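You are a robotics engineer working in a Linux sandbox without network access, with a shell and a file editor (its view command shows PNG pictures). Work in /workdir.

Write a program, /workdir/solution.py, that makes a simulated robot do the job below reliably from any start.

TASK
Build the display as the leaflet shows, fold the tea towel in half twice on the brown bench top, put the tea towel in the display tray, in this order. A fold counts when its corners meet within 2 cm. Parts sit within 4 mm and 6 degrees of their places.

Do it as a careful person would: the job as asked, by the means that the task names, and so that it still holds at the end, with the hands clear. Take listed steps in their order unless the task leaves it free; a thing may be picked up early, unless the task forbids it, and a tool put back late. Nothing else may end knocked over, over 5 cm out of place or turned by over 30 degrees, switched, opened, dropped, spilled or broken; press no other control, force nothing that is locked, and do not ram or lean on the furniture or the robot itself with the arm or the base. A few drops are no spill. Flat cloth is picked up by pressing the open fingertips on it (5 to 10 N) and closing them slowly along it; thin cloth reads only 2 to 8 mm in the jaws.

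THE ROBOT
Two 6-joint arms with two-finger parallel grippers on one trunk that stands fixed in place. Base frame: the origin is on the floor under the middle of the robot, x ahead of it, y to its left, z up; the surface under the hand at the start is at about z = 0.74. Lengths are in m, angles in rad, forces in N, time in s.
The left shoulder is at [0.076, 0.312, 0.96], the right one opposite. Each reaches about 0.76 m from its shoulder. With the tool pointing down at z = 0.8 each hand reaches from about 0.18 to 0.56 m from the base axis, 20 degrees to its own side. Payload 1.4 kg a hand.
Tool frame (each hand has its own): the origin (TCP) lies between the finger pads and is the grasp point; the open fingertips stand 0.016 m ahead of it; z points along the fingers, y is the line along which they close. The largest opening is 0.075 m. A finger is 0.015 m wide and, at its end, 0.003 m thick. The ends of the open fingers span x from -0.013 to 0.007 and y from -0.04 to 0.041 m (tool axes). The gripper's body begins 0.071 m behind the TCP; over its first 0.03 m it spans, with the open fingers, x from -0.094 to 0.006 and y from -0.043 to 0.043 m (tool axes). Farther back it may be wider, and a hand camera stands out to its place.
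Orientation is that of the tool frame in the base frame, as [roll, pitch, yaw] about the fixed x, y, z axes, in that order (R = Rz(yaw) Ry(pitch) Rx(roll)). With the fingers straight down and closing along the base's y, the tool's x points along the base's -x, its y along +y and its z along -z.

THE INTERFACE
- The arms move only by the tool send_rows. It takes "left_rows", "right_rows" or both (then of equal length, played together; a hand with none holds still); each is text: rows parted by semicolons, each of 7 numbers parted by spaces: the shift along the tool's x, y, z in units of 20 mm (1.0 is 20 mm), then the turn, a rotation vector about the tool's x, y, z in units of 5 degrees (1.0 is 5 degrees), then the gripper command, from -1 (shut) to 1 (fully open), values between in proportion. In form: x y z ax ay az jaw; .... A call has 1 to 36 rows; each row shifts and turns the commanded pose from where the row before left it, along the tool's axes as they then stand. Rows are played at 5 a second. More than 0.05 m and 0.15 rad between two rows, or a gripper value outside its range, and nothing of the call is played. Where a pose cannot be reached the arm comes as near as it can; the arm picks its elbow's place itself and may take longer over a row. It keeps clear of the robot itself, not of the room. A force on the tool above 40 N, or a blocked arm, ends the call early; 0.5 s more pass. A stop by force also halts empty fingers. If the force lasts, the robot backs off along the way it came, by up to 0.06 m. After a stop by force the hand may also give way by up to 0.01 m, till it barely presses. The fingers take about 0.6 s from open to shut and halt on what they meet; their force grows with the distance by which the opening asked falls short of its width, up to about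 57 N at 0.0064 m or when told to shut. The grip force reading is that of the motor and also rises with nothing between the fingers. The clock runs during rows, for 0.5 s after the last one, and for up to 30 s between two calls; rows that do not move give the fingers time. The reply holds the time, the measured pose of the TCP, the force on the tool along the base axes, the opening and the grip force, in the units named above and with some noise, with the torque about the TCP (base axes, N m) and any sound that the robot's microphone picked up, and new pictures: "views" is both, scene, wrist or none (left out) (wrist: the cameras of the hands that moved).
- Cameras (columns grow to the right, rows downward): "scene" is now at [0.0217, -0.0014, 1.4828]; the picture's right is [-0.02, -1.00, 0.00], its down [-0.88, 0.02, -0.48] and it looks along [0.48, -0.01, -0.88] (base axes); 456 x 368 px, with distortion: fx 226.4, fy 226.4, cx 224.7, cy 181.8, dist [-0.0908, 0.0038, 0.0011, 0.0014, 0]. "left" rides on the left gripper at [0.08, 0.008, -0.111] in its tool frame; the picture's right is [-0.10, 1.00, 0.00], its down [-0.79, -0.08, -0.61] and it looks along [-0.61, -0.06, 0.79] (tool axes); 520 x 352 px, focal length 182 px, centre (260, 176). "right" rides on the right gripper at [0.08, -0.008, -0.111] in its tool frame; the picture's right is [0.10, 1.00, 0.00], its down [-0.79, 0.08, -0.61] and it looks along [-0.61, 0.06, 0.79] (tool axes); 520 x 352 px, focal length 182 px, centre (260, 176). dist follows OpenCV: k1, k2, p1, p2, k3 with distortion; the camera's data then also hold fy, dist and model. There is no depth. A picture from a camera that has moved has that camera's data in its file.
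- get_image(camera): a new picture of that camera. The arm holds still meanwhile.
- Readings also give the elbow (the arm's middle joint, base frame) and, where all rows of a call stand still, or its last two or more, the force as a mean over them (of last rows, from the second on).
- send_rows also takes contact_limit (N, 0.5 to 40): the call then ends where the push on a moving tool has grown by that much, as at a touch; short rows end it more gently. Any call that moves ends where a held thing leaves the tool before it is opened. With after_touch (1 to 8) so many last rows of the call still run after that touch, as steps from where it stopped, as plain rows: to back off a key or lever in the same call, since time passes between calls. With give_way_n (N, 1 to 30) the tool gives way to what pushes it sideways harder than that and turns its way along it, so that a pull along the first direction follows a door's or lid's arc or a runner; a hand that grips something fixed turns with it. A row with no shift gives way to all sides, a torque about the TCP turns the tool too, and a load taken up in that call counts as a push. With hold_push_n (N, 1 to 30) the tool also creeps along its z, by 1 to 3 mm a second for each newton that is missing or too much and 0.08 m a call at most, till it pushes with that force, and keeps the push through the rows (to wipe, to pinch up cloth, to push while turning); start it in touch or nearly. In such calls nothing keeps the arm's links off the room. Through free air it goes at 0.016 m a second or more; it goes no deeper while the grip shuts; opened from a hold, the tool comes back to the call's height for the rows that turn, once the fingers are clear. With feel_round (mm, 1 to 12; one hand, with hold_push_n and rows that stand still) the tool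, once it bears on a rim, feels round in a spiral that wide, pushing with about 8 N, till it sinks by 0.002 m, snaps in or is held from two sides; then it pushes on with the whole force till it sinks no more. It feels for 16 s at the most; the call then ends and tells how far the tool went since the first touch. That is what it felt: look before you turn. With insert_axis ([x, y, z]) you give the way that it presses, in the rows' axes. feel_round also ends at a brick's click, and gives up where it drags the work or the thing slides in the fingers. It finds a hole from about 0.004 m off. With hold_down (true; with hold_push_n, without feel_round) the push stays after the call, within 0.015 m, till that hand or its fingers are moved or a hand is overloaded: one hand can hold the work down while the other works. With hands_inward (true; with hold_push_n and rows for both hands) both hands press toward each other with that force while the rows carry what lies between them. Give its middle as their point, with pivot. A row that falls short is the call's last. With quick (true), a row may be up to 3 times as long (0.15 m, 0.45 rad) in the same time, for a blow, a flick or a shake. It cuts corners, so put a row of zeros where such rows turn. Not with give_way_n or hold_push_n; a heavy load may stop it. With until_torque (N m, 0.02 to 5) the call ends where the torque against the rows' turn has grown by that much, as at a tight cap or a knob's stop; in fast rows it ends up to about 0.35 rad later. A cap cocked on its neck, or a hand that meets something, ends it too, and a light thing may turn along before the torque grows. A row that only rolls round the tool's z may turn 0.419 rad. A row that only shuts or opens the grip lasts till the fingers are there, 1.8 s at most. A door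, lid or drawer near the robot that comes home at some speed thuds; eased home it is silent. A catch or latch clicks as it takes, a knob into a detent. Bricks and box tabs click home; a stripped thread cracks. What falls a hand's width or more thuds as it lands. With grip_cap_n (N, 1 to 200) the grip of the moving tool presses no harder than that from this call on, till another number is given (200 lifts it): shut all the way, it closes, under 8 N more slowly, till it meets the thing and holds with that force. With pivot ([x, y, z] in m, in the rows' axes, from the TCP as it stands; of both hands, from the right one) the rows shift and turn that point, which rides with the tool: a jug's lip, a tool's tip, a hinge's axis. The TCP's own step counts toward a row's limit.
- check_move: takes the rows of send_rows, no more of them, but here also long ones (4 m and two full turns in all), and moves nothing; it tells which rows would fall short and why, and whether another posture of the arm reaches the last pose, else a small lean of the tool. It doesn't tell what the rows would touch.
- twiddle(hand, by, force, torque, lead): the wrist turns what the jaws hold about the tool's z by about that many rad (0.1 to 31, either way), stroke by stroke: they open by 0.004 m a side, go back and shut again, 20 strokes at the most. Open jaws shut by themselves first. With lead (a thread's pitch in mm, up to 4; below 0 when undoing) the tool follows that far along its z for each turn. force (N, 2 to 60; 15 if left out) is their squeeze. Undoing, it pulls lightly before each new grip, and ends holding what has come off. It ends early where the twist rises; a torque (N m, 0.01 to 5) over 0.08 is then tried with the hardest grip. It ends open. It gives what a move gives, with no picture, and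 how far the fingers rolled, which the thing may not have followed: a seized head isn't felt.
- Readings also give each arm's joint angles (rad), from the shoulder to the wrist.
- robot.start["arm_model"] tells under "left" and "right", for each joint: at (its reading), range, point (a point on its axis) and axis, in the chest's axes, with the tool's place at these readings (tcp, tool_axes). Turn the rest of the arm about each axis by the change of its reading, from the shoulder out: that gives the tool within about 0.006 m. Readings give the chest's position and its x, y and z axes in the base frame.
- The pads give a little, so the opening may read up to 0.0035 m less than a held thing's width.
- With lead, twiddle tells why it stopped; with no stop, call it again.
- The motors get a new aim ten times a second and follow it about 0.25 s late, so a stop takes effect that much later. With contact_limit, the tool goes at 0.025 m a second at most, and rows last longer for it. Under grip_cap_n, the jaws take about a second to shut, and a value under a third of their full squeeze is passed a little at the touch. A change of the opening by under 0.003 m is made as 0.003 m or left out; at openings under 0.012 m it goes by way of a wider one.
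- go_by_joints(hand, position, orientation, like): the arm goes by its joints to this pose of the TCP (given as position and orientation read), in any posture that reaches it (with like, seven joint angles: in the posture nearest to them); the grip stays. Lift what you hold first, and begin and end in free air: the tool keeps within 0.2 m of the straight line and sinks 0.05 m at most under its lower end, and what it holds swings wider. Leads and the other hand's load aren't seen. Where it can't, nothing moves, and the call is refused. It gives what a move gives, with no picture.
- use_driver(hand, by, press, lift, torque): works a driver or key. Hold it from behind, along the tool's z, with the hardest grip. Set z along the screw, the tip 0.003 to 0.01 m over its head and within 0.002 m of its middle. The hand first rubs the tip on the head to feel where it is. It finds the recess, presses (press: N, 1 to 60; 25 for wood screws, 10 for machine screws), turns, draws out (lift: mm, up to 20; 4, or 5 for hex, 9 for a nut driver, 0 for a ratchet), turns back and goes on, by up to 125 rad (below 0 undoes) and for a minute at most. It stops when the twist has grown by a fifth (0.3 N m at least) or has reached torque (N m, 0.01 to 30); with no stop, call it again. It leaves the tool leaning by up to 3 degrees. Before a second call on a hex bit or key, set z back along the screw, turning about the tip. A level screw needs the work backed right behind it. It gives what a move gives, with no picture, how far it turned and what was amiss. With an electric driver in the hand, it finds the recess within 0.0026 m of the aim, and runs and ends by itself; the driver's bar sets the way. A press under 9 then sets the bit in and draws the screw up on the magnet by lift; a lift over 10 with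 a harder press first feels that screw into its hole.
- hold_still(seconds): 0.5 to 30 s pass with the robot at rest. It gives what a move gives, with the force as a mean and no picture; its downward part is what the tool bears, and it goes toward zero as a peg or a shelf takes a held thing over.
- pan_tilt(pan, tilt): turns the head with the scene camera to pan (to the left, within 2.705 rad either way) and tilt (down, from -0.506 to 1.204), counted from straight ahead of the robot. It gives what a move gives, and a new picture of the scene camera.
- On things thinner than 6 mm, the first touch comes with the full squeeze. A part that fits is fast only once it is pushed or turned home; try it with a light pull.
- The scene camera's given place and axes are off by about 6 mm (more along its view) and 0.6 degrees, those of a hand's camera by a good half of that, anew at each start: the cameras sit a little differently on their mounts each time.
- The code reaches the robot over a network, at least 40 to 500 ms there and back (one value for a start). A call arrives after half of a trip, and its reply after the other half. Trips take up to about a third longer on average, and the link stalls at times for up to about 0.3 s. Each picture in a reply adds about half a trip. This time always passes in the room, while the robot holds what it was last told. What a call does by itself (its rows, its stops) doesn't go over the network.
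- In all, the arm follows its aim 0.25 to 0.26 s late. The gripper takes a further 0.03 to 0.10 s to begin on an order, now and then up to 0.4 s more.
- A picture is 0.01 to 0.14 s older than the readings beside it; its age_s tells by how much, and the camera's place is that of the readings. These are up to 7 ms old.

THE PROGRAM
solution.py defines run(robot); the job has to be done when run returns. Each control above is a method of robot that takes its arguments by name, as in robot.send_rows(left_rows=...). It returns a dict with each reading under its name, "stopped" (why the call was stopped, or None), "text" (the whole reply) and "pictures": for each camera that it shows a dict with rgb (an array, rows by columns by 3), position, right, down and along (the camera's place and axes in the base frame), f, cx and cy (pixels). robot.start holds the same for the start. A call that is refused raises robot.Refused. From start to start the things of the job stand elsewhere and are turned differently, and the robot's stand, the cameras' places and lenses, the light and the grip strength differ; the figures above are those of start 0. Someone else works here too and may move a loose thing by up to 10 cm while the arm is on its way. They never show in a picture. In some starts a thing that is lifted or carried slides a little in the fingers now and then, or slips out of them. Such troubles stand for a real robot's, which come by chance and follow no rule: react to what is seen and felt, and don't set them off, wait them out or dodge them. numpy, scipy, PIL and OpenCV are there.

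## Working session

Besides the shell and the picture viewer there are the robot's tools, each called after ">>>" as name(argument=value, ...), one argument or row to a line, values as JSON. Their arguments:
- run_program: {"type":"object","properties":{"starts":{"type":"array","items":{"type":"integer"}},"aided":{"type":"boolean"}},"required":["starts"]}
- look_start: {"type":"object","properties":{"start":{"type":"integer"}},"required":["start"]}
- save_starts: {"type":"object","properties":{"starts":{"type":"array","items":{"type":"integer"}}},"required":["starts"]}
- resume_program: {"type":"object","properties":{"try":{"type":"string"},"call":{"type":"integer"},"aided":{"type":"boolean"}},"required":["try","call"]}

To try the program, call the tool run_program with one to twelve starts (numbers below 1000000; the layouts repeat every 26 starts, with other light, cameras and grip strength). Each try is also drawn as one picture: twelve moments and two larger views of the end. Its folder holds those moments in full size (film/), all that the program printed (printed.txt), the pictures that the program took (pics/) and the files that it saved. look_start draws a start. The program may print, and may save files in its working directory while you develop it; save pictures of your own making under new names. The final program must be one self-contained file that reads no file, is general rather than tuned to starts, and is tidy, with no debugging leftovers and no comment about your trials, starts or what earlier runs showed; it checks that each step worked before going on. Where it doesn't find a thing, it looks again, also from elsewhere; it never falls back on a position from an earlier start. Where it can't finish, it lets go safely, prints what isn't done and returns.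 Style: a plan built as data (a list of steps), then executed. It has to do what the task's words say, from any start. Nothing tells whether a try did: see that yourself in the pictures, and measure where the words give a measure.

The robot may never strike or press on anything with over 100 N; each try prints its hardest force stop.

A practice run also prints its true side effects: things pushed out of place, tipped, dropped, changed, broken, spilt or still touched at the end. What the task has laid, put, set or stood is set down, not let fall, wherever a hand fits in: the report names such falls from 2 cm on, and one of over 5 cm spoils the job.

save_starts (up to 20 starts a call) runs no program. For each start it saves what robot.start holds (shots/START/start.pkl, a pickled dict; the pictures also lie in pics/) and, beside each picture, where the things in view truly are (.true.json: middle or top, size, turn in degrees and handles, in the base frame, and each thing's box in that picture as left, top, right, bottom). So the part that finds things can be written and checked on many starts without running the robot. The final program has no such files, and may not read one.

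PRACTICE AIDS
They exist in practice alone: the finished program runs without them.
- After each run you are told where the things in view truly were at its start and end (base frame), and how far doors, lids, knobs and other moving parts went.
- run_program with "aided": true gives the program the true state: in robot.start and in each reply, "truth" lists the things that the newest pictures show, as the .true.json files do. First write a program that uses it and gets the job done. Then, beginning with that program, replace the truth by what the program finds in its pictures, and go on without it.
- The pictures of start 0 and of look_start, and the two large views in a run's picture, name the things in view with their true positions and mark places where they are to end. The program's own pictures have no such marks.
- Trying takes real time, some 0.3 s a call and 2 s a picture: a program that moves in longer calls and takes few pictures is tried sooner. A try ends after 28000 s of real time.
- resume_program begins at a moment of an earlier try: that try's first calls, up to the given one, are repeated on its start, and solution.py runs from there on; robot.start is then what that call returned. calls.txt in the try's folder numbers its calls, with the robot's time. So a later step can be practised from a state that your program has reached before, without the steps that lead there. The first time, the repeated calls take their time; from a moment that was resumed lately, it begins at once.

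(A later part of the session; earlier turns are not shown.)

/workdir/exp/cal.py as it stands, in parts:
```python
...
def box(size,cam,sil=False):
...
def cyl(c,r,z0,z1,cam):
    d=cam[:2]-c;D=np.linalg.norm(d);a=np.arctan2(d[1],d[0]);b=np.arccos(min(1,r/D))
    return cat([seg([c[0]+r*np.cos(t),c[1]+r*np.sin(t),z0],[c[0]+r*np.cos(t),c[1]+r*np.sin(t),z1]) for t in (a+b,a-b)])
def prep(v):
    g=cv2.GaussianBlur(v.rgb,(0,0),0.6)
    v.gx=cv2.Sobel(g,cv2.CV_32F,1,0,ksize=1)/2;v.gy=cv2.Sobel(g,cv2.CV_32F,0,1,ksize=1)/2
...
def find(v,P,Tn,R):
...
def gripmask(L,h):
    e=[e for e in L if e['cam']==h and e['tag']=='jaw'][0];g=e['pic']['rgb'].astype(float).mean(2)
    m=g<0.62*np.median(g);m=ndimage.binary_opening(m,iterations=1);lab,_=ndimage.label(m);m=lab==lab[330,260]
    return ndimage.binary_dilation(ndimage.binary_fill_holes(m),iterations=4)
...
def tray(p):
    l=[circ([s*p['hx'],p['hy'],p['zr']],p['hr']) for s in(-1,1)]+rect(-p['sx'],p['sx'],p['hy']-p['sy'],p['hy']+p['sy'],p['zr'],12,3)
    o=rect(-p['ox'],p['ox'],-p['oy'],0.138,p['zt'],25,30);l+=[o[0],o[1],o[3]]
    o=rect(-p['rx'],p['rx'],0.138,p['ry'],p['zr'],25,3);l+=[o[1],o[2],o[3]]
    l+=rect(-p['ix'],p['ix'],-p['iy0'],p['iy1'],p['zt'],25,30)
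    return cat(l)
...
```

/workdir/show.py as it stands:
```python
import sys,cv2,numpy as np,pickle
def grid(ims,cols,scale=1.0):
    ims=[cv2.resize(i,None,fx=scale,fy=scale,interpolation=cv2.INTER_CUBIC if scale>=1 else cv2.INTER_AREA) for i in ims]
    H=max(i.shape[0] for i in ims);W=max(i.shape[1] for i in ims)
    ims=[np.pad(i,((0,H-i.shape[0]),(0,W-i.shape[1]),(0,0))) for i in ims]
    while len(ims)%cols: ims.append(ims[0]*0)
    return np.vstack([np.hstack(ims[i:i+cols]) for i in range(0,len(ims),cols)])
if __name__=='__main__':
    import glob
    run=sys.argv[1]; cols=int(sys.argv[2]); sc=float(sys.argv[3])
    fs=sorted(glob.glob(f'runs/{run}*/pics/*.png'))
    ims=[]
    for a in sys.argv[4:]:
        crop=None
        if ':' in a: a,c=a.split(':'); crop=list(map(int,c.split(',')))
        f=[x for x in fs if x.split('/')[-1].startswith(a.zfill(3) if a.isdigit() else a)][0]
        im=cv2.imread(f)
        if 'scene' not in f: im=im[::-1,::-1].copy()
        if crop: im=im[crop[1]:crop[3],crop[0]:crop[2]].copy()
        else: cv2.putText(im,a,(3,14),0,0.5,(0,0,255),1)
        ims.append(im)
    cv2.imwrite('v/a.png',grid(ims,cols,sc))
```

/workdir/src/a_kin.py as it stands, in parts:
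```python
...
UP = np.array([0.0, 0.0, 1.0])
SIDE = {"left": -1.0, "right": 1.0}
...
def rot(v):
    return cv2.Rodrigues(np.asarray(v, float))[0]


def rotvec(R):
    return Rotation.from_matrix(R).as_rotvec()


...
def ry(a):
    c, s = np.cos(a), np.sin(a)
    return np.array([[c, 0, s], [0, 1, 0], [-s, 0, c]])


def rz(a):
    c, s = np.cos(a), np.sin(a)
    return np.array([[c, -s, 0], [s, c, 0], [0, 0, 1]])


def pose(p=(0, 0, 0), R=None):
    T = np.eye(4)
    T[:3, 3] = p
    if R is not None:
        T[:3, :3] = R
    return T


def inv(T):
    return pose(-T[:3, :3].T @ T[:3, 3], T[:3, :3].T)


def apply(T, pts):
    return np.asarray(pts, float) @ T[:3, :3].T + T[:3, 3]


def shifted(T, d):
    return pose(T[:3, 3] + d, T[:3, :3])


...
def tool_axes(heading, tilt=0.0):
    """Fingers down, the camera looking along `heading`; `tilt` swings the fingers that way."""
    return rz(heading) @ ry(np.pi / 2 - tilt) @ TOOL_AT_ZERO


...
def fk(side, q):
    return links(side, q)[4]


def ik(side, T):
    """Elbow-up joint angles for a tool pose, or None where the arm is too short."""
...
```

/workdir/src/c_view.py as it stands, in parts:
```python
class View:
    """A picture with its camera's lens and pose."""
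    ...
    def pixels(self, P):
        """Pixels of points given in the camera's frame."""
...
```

View /workdir/v/a.png

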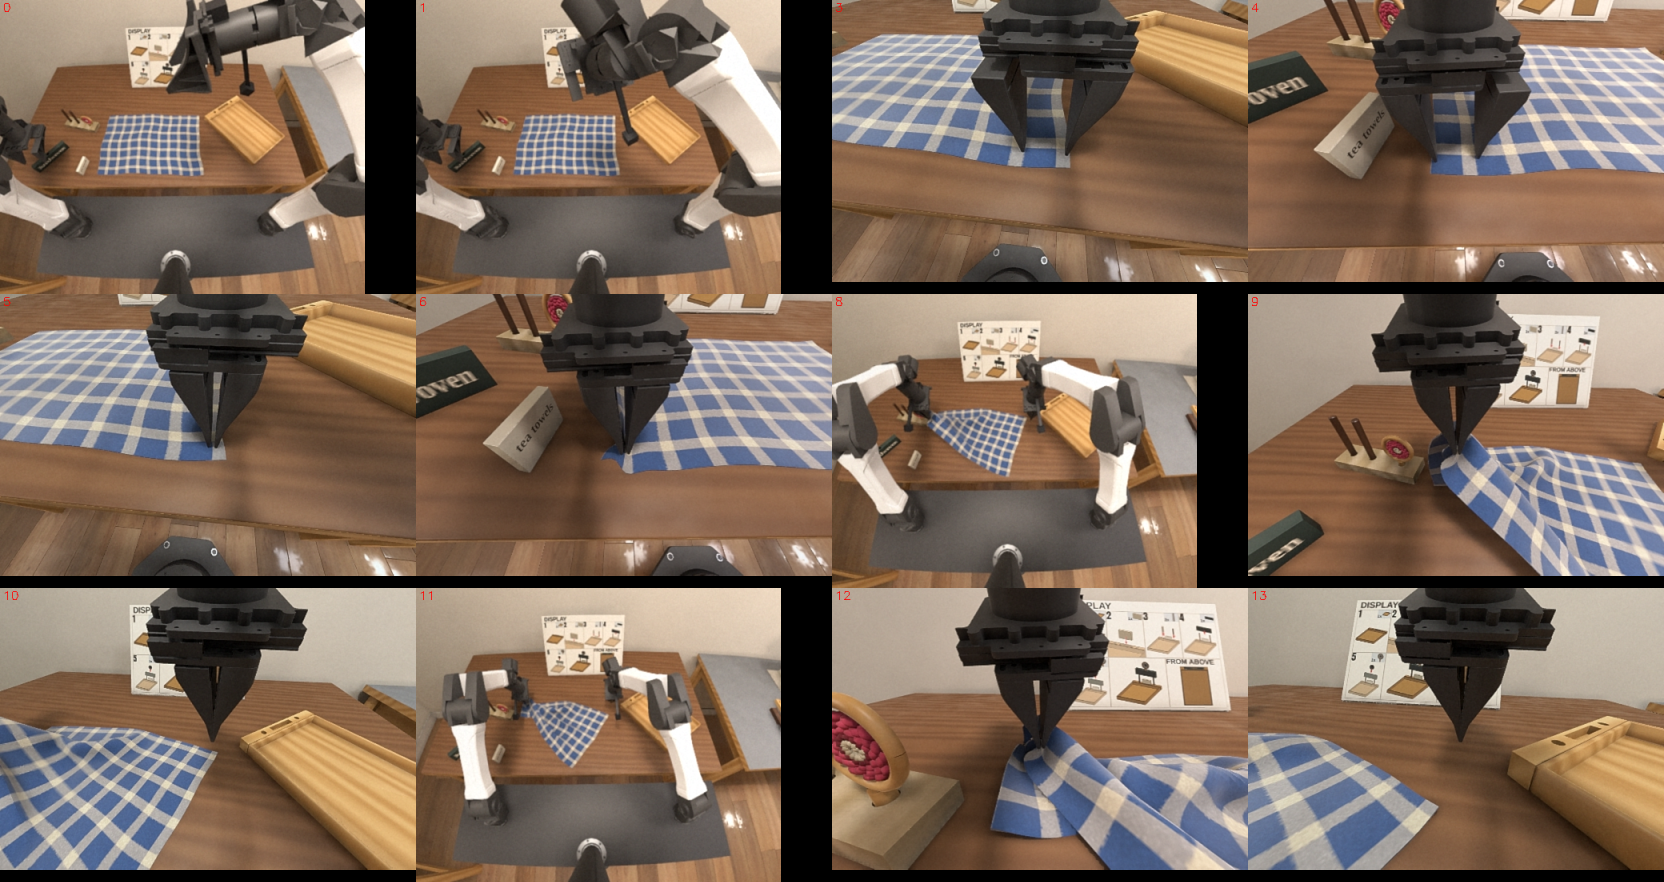

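```bash
cd /workdir; cat > src/b_motion.py <<'E'


OPENING = 0.075
DEAD_BAND = np.radians([[-0.38, -1.45, -0.9, -0.9, -0.7, -0.7], [0.35, 1.2, 0.6, 0.7, 0.6, 0.65]])


class Trouble(Exception):
    """A step did not work out."""


def jaw_for(width):
    return float(np.clip(2 * width / OPENING - 1, -1, 1))


def blend(A, B, t):
    R = rot(rotvec(B[:3, :3] @ A[:3, :3].T) * t) @ A[:3, :3]
    return pose(A[:3, 3] + (B[:3, 3] - A[:3, 3]) * t, R)


def gap(A, B):
    """Distance and angle between two poses."""
    return np.linalg.norm(A[:3, 3] - B[:3, 3]), np.linalg.norm(rotvec(A[:3, :3].T @ B[:3, :3]))


def line(A, B, step=0.025, turn=0.1):
    d, a = gap(A, B)
    n = max(1, int(np.ceil(max(d / step, a / turn))))
    return [blend(A, B, (k + 1) / n) for k in range(n)]


class Arm:
    """One arm: what its motors report, the aim that it was last given, and its calibration."""

    def __init__(self, side, reply):
        self.side = side
        self.jaw = 1.0
        self.band = DEAD_BAND.copy()
        self.offset = np.zeros(6)
        self.read(reply)
        self.aim = self.q.copy()
        self.aim_known = True

    def read(self, reply):
        s = self.side
        motor = pose(reply[s + "_position"], Rotation.from_euler("xyz", reply[s + "_orientation"]).as_matrix())
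        self.q = np.delete(np.array(reply[s + "_joint angles"], float), 2)
        self.width = reply[s + "_gripper_width"]
        self.force = np.array(reply[s + "_contact_force"])

    @property
    def tool(self):
        return fk(self.side, self.q + self.offset)

    def joints(self, T):
        q = ik(self.side, T)
        if q is None:
            raise Trouble(f"the {self.side} arm cannot reach {T[:3, 3].round(3)}")
        return q - self.offset

    def aims_for(self, qs):
        """Aims that lead each joint by its friction band, so that the arm itself follows qs."""
        aims, here, lead = [], self.q.copy(), np.clip(self.aim - self.q, self.band[0], self.band[1])
        for q in qs:
            d = q - here
            going = np.abs(d) > np.radians(0.07)
            lead = np.where(going, np.where(d > 0, self.band[1], self.band[0]), lead)
            here = np.where(going, q, here)
            aims.append(q + lead)
        return aims


class Body:
    """Both arms and the calls that move them."""

    def __init__(self, robot):
        self.robot = robot
        self.arm = {side: Arm(side, robot.start) for side in SIDE}
        self.stopped = None

    def take(self, reply):
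        for arm in self.arm.values():
            arm.read(reply)
        self.stopped = reply["stopped"]
        self.text = reply["text"]

    def play(self, aims, jaws=None, **options):
        """Sends joint aims, one list per arm, as rows. Returns whether all of them were played."""
        count = max(len(a) for a in aims.values())
        tracks = {}
        for side, a in aims.items():
            j = list((jaws or {}).get(side, [self.arm[side].jaw]))
            steps = [np.r_[a[min(k, len(a) - 1)], j[min(k, len(j) - 1)]] for k in range(count)]
            tracks[side] = [np.r_[self.arm[side].aim, self.arm[side].jaw]] + steps
        rows = {side: [] for side in aims}
        for k in range(count):
            gaps = [gap(fk(s, t[k][:6]), fk(s, t[k + 1][:6])) for s, t in tracks.items()]
            parts = 1 + int(max(max(d / 0.042, a / 0.13) for d, a in gaps))
            for side, t in tracks.items():
                rows[side] += [t[k] + (t[k + 1] - t[k]) * (i + 1) / parts for i in range(parts)]
        for first in range(0, len(rows[next(iter(rows))]), 36):
            text = {}
            for side in rows:
                T, lines = fk(side, self.arm[side].aim), []
                for row in rows[side][first:first + 36]:
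                    N = fk(side, row[:6])
                    D = inv(T) @ N
                    numbers = [*(D[:3, 3] / 0.02), *(rotvec(D[:3, :3]) / np.radians(5)), np.clip(row[6], -1, 1)]
                    lines.append(" ".join(f"{v:.5f}" for v in numbers))
                    T = N
                text[side + "_rows"] = "; ".join(lines)
            self.take(self.robot.send_rows(**text, **options))
            for side in rows:
                arm, last = self.arm[side], rows[side][first:first + 36][-1]
                arm.aim, arm.jaw = last[:6], last[6]
                if self.stopped or "hold_push_n" in options:
                    arm.aim, arm.aim_known = arm.q.copy(), False
            if self.stopped:
                return False
        return True

    def follow(self, paths, jaws=None, rest=1, **options):
        """Moves the tools through lists of poses."""
        aims = {}
        for side, poses in paths.items():
            arm = self.arm[side]
            aims[side] = arm.aims_for([arm.joints(T) for T in poses])
            aims[side] += aims[side][-1:] * rest
        return self.play(aims, jaws, **options)

    def move(self, side, T, step=0.025, turn=0.1, **options):
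        return self.follow({side: line(self.arm[side].tool, T, step, turn)}, **options)

    def jump(self, side, T):
        """Goes to a pose by the joints, which also makes the aim known again."""
        arm = self.arm[side]
        q = arm.joints(T)
        M = fk(side, q)
        angles = Rotation.from_matrix(M[:3, :3]).as_euler("xyz")
        self.take(self.robot.go_by_joints(hand=side, position=M[:3, 3].tolist(), orientation=angles.tolist(),
                                          like=np.insert(q, 2, 0.0).tolist()))
        arm.aim, arm.aim_known = q, True

    def set_jaws(self, widths, rows=1, rest=3, **options):
        jaws = {s: np.linspace(self.arm[s].jaw, jaw_for(w), rows + 1)[1:] for s, w in widths.items()}
        return self.play({s: [self.arm[s].aim] * (rows + rest) for s in widths}, jaws, **options)
E
cat > exp/dev.py <<'E'

import pickle,os
np.set_printoptions(precision=3, suppress=True, linewidth=170)
class G(Body):
    log=[]
    def snap(s,c,tag=''):
        r=s.robot.get_image(camera=c); p=r['pictures'][c]
        s.log.append(dict(cam=c,pic=p,tag=tag,truth=r.get('truth'),arms={h:dict(q=a.q,aim=a.aim,width=a.width) for h,a in s.arm.items()})); return p
    def dump(s): pickle.dump(s.log,open('log.pkl','wb'))
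    def towel(g,tag='',cam='scene',pr=True):
        g.snap(cam,tag); t=[t for t in g.log[-1]['truth'] if t['name']=='tea towel'][0]
        if pr: print(tag,(np.array(t['own_corners'])*1000).round().astype(int).tolist(),t['top_z'],t['lies_open'])
        return np.array(t['own_corners'])
    def park(g):
        for h in SIDE: g.jump(h,pose([0.25,-0.5*SIDE[h],1.0],tool_axes(-0.5*SIDE[h],0.2)))
    def press(g,P,force):
        g.follow({h:line(g.arm[h].tool,shifted(P[h],-UP*0.008),0.006) for h in P})
        z={h:g.arm[h].tool[2,3] for h in P}
        g.play({h:[g.arm[h].aim+g.arm[h].joints(shifted(P[h],UP*(z[h]-P[h][2,3]-force/550)))-g.arm[h].joints(shifted(P[h],-UP*0.008))]*3 for h in P})
E
cat > exp/e6.py <<'E'
def run(robot):
    g=G(robot); print(os.getcwd())
    import re
    k=int(re.findall(r'start(\d+)',os.getcwd())[0])//26 if 'start' in os.getcwd() else 0
    W,hd,dx,dy,F=[(0.07,0,0.02,0.04,8),(0.07,np.pi/2,0.025,0.02,8),(0.07,np.pi/4,0.03,0.03,8),(0.05,np.pi/2,0.03,0.02,8)][k%4]
    try:
        C=g.towel('0')
        P={'right':C[0]+[dx,dy,0],'left':C[3]+[dx,-dy,0]}
        Q={'right':C[1]+[-dx,dy,0],'left':C[2]+[-dx,-dy,0]}
        H={h:-hd*SIDE[h] for h in P}
        if hd>1.5: H={h:hd*SIDE[h] for h in P}
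        for h in P:
            P[h][2]=0.757;Q[h][2]=0.772
            g.jump(h,pose(P[h]+[0,0,0.06],tool_axes(H[h],0)))
        g.set_jaws({h:W for h in P})
        g.press({h:pose(P[h],tool_axes(H[h])) for h in P},F)
        g.snap('right','down')
        g.set_jaws({h:0 for h in P},rows=12)
        for h in P: print(h,g.arm[h].tool[:3,3],g.arm[h].force,g.arm[h].width); g.snap(h,'shut')
        g.towel('shut')
        def arc(h,u): return pose(P[h]+(Q[h]-P[h])*(1-np.cos(np.pi*u))/2+UP*0.12*np.sin(np.pi*u)+[0,SIDE[h]*0.006*min(1,u*10),0],ry(-0.4*u)@tool_axes(H[h]))
        g.follow({h:[arc(h,u) for u in np.linspace(0.02,0.5,15)] for h in P})
        g.towel('top');g.snap('left');g.snap('right');print(g.stopped,[g.arm[h].width for h in P])
        g.follow({h:[arc(h,u) for u in np.linspace(0.5,1,15)] for h in P})
        g.towel('end');g.snap('left');g.snap('right');print(g.stopped,[g.arm[h].width for h in P])
        g.set_jaws({h:0.05 for h in P},rows=5)
        g.follow({h:line(g.arm[h].tool,shifted(g.arm[h].tool,UP*0.1),0.015) for h in P})
        g.snap('left');g.snap('right')
        g.park(); g.towel('done')
    finally: g.dump()
E
cat src/a_kin.py src/b_motion.py exp/dev.py exp/e6.py > solution.py
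```

```text
(no output)
```

>>> run_program(
  starts=[13,39,65],
  aided=true,
)

```text
start 13: the program ran to its end; ended at 32 s after 26 calls; force stops 0; side effects: none; picture: runs/010_start13/film.png
truly, at the start (base frame, m): display tray middle [0.436, -0.398, 0.754], turned -71.0 degrees; sign post middle [0.541, 0.426, 0.799], turned 166.0 degrees; sign post middle [0.53, 0.383, 0.799], turned 166.0 degrees; dark green sign middle [0.302, 0.331, 0.765], turned -21.0 degrees; cream label block middle [0.275, 0.471, 0.763], turned -106.0 degrees; little woven hoop middle [0.514, 0.32, 0.788], turned -104.0 degrees; tea towel middle [0.395, 0.01, 0.741], its own corners [[0.229, -0.223, 0.741], [0.546, -0.227, 0.745], [0.554, 0.235, 0.741], [0.237, 0.238, 0.741]], 100% lying open; brown bench top top [0.58, 0.0, 0.74], turned -90.0 degrees; display tray top [0.425, -0.402, 0.745], turned -71.0 degrees; post block middle [0.526, 0.368, 0.751], turned -104.0 degrees
truly, at the end (base frame, m): display tray middle [0.436, -0.398, 0.754], turned -71.0 degrees; sign post middle [0.541, 0.426, 0.799], turned 166.0 degrees; sign post middle [0.53, 0.383, 0.799], turned 166.0 degrees; dark green sign middle [0.302, 0.331, 0.765], turned -21.0 degrees; cream label block middle [0.275, 0.471, 0.763], turned -106.0 degrees; little woven hoop middle [0.514, 0.32, 0.788], turned -104.0 degrees; tea towel middle [0.46, 0.044, 0.748], its own corners [[0.234, -0.049, 0.741], [0.499, -0.204, 0.745], [0.548, 0.246, 0.741], [0.531, 0.201, 0.745]], 60% lying open; brown bench top top [0.58, 0.0, 0.74], turned -90.0 degrees; display tray top [0.425, -0.402, 0.745], turned -71.0 degrees; post block middle [0.526, 0.368, 0.751], turned -104.0 degrees
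/workdir/runs/010_start13
0 [[229, -223, 741], [546, -227, 745], [554, 235, 741], [237, 238, 741]] 0.745 1.0
right [ 0.247 -0.184  0.758] [0.6 0.5 2.3] 0.0
left [0.254 0.199 0.758] [-0.8  2.   7.4] 0.0022
shut [[232, -190, 741], [535, -216, 745], [549, 245, 741], [239, 213, 741]] 0.759 0.99
top [[209, -104, 741], [505, -208, 745], [548, 246, 741], [382, 187, 861]] 0.903 0.74
None [0.0, 0.0022]
end [[235, -49, 741], [499, -204, 745], [548, 246, 741], [530, 185, 749]] 0.797 0.6
None [0.0, 0.0022]
done [[234, -49, 741], [499, -204, 745], [548, 246, 741], [531, 201, 745]] 0.781 0.6

start 39: the program ran to its end; ended at 33 s after 26 calls; force stops 0; side effects: none; picture: runs/010_start39/film.png
truly, at the start (base frame, m): display tray middle [0.436, -0.398, 0.754], turned -71.0 degrees; sign post middle [0.541, 0.426, 0.799], turned 166.0 degrees; sign post middle [0.53, 0.383, 0.799], turned 166.0 degrees; dark green sign middle [0.302, 0.331, 0.765], turned -21.0 degrees; cream label block middle [0.275, 0.471, 0.763], turned -106.0 degrees; little woven hoop middle [0.514, 0.32, 0.788], turned -104.0 degrees; tea towel middle [0.395, 0.01, 0.741], its own corners [[0.229, -0.223, 0.741], [0.546, -0.227, 0.745], [0.554, 0.235, 0.741], [0.237, 0.238, 0.741]], 100% lying open; brown bench top top [0.58, 0.0, 0.74], turned -90.0 degrees; display tray top [0.425, -0.402, 0.745], turned -71.0 degrees; post block middle [0.526, 0.368, 0.751], turned -104.0 degrees
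truly, at the end (base frame, m): display tray middle [0.436, -0.398, 0.754], turned -71.0 degrees; sign post middle [0.541, 0.426, 0.799], turned 166.0 degrees; sign post middle [0.53, 0.383, 0.799], turned 166.0 degrees; dark green sign middle [0.302, 0.331, 0.765], turned -21.0 degrees; cream label block middle [0.275, 0.471, 0.763], turned -106.0 degrees; little woven hoop middle [0.514, 0.32, 0.788], turned -104.0 degrees; tea towel middle [0.475, 0.012, 0.744], its own corners [[0.504, -0.227, 0.748], [0.532, -0.217, 0.741], [0.512, 0.243, 0.741], [0.519, 0.226, 0.749]], 45% lying open; brown bench top top [0.58, 0.0, 0.74], turned -90.0 degrees; display tray top [0.425, -0.402, 0.745], turned -71.0 degrees; post block middle [0.526, 0.368, 0.751], turned -104.0 degrees
/workdir/runs/010_start39
0 [[229, -223, 741], [546, -227, 745], [554, 235, 741], [237, 238, 741]] 0.745 1.0
right [ 0.245 -0.204  0.756] [-0.6  0.5  3.8] 0.0394
left [0.257 0.222 0.756] [ 0.3 -0.8  3.8] 0.039
shut [[221, -223, 741], [534, -223, 745], [537, 239, 741], [235, 235, 744]] 0.758 1.0
top [[375, -218, 869], [531, -217, 745], [514, 244, 741], [392, 220, 873]] 0.891 0.55
None [0.0022, 0.0024]
end [[511, -221, 765], [531, -217, 745], [513, 243, 741], [528, 219, 766]] 0.784 0.45
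None [0.0022, 0.0022]
done [[504, -227, 748], [532, -217, 741], [512, 243, 741], [519, 226, 749]] 0.768 0.45

start 65: the program ran to its end; ended at 42 s after 26 calls; force stops 0; side effects: none; picture: runs/010_start65/film.png
truly, at the start (base frame, m): display tray middle [0.436, -0.398, 0.754], turned -71.0 degrees; sign post middle [0.541, 0.426, 0.799], turned 166.0 degrees; sign post middle [0.53, 0.383, 0.799], turned 166.0 degrees; dark green sign middle [0.302, 0.331, 0.765], turned -21.0 degrees; cream label block middle [0.275, 0.471, 0.763], turned -106.0 degrees; little woven hoop middle [0.514, 0.32, 0.788], turned -104.0 degrees; tea towel middle [0.395, 0.01, 0.741], its own corners [[0.229, -0.223, 0.741], [0.546, -0.227, 0.745], [0.554, 0.235, 0.741], [0.237, 0.238, 0.741]], 100% lying open; brown bench top top [0.58, 0.0, 0.74], turned -90.0 degrees; display tray top [0.425, -0.402, 0.745], turned -71.0 degrees; post block middle [0.526, 0.368, 0.751], turned -104.0 degrees
truly, at the end (base frame, m): display tray middle [0.436, -0.398, 0.754], turned -71.0 degrees; sign post middle [0.541, 0.426, 0.799], turned 166.0 degrees; sign post middle [0.53, 0.383, 0.799], turned 166.0 degrees; dark green sign middle [0.302, 0.331, 0.765], turned -21.0 degrees; cream label block middle [0.275, 0.471, 0.763], turned -106.0 degrees; little woven hoop middle [0.514, 0.32, 0.788], turned -104.0 degrees; tea towel middle [0.449, 0.052, 0.745], its own corners [[0.237, -0.079, 0.741], [0.514, -0.194, 0.745], [0.57, 0.264, 0.741], [0.523, 0.214, 0.743]], 62% lying open; brown bench top top [0.58, 0.0, 0.74], turned -90.0 degrees; display tray top [0.425, -0.402, 0.745], turned -71.0 degrees; post block middle [0.526, 0.368, 0.751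], turned -104.0 degrees
/workdir/runs/010_start65
0 [[229, -223, 741], [546, -227, 745], [554, 235, 741], [237, 238, 741]] 0.745 1.0
right [ 0.248 -0.195  0.756] [-2.6 -5.2 29.3] 0.0
left [0.256 0.208 0.757] [-0.5  4.1 25.3] 0.0043
shut [[251, -197, 740], [535, -205, 745], [531, 253, 741], [254, 214, 740]] 0.754 0.97
top [[216, -137, 741], [522, -203, 745], [555, 258, 741], [395, 204, 861]] 0.888 0.76
None [0.0, 0.0022]
end [[237, -79, 741], [514, -194, 745], [570, 264, 741], [530, 203, 755]] 0.786 0.62
None [0.0, 0.0022]
done [[237, -79, 741], [514, -194, 745], [570, 264, 741], [523, 214, 743]] 0.77 0.62
```

```bash
cd /workdir; cat > sl.py <<'E'
import pickle,cv2,sys,glob
from show import grid
ims=[]
for run in sys.argv[1].split(','):
  L=pickle.load(open(sorted(glob.glob(f'runs/{run}/log.pkl')+glob.glob(f'runs/{run}_*/log.pkl'))[0],'rb'))
  for a in (sys.argv[4:] or map(str,range(len(L)))):
    crop=None
    if ':' in a: a,c=a.split(':'); crop=list(map(int,c.split(',')))
    if int(a)>=len(L): continue
    e=L[int(a)];im=(e['pic']['rgb'][::-1,::-1,::-1] if e['cam']!='scene' else e['pic']['rgb'][:,:,::-1]).copy()
    if crop: im=im[crop[1]:crop[3],crop[0]:crop[2]].copy()
    cv2.putText(im,a+' '+str(e.get('tag','')),(3,12),0,0.4,(0,0,255),1)
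    ims.append(im)
cv2.imwrite('v/a.png',grid(ims,int(sys.argv[2]),float(sys.argv[3])))
E
c=130,90,400,300; python3 sl.py 010_start13,010_start39,010_start65 6 1.0 1:$c 2:$c 3:$c 6:$c 9:$c 11:$c
```

```text
(no output)
```

View /workdir/v/a.png

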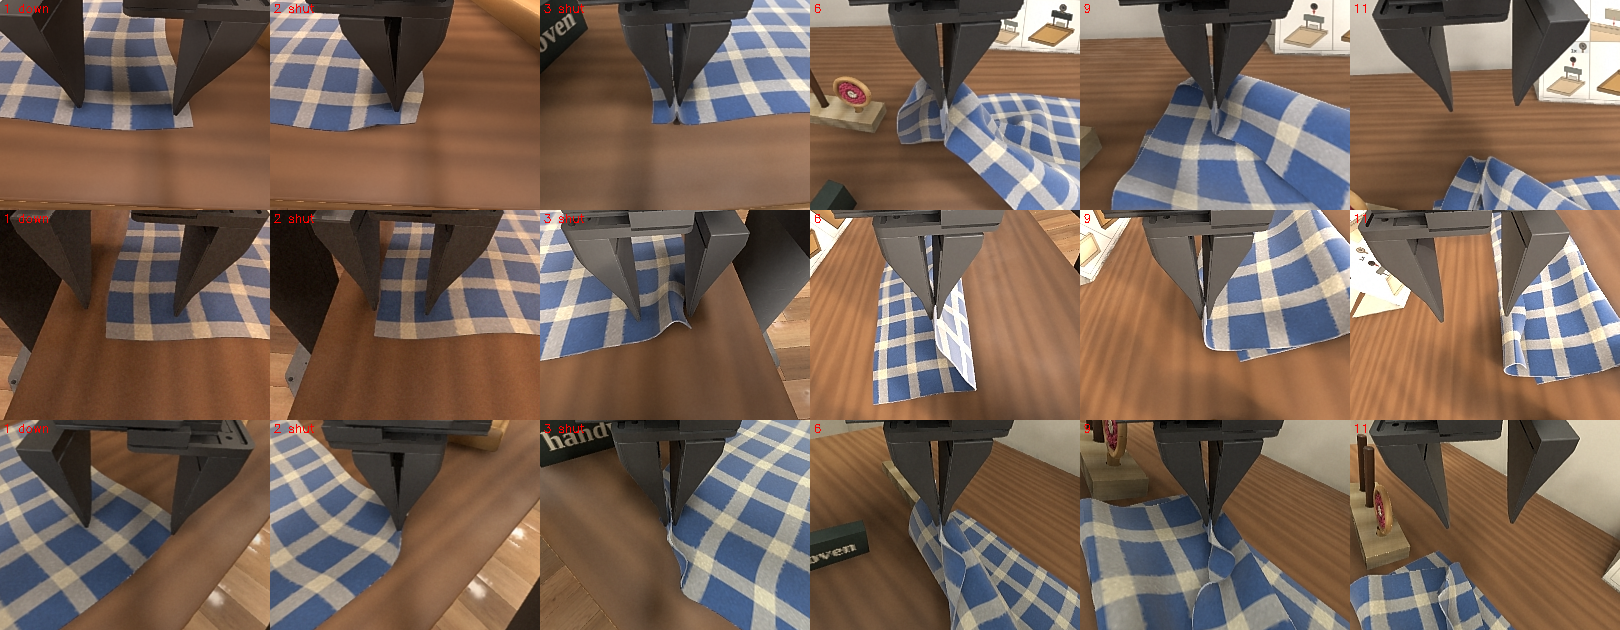

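```bash
cd /workdir
cat > t5.py <<'E'
exec(open('exp/cal.py').read())
OUT=pickle.load(open('cal2.pkl','rb'))
from scipy.sparse import lil_matrix
for gam in (1.0,2.2):
 for s in (3,12):
  L=pickle.load(open(f'runs/007_start{s}/log.pkl','rb'));truth=max([e['truth'] for e in L],key=len);M=gripmask(L,'left')
  O=[o for o in OUT if o['s']==s and o['h']=='left' and o['fr']>0.7]
  res={}
  for o in O:
    v=View(L[o['i']]['pic']);v.blocked=M;v.rgb=255*(v.rgb/255)**gam*(1 if gam==1 else 1.5);prep(v);v.T=o['T']
    for t in truth:
        if t['name'] not in('sign post','dark green sign','cream label block','post block'): continue
        T=pose(np.array(t['centre'])-[0,0,t['size'][2]/2],rz(np.radians(t['yaw'])));c=apply(inv(T),v.T[:3,3])
        P,Tn=cyl(np.zeros(2),0.006,0.03,0.105,c) if t['name']=='sign post' else box(t['size'],c,True)
        C=inv(v.T)@T;Pc=apply(C,P);uv,n,w=find(v,Pc,Tn@C[:3,:3].T,2)
        if (w>0).mean()<0.7: continue
        p=v.pixels(Pc);out=np.sign(((p-p.mean(0))*n).sum(1));r=((uv-p)*n).sum(1)*out;k=w>0
        A=np.c_[np.ones(len(r)),n*out[:,None]][k]
        x=least_squares(lambda x:np.r_[A@x-r[k],0.1*x[1:]],np.zeros(3),loss='cauchy',f_scale=0.3).x
        res.setdefault(t['name'],[]).append(x[0])
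  print(gam,s,{k:(round(float(np.median(x)),2),round(float(np.std(x)),2)) for k,x in res.items()})
E
python3 t5.py
```

```text
1.0 3 {'sign post': (-0.44, 0.11), 'dark green sign': (-0.22, 0.03), 'cream label block': (-0.02, 0.26), 'post block': (0.08, 0.22)}
1.0 12 {'sign post': (-0.36, 0.07), 'post block': (0.05, 0.06), 'dark green sign': (-0.23, 0.26), 'cream label block': (-0.17, 0.09)}
2.2 3 {'sign post': (-0.2, 0.1), 'dark green sign': (-0.01, 0.33), 'cream label block': (-0.19, 0.28), 'post block': (-0.07, 0.28)}
2.2 12 {'sign post': (-0.23, 0.05), 'post block': (-0.0, 0.07), 'dark green sign': (-0.13, 0.29), 'cream label block': (-0.24, 0.1)}
```

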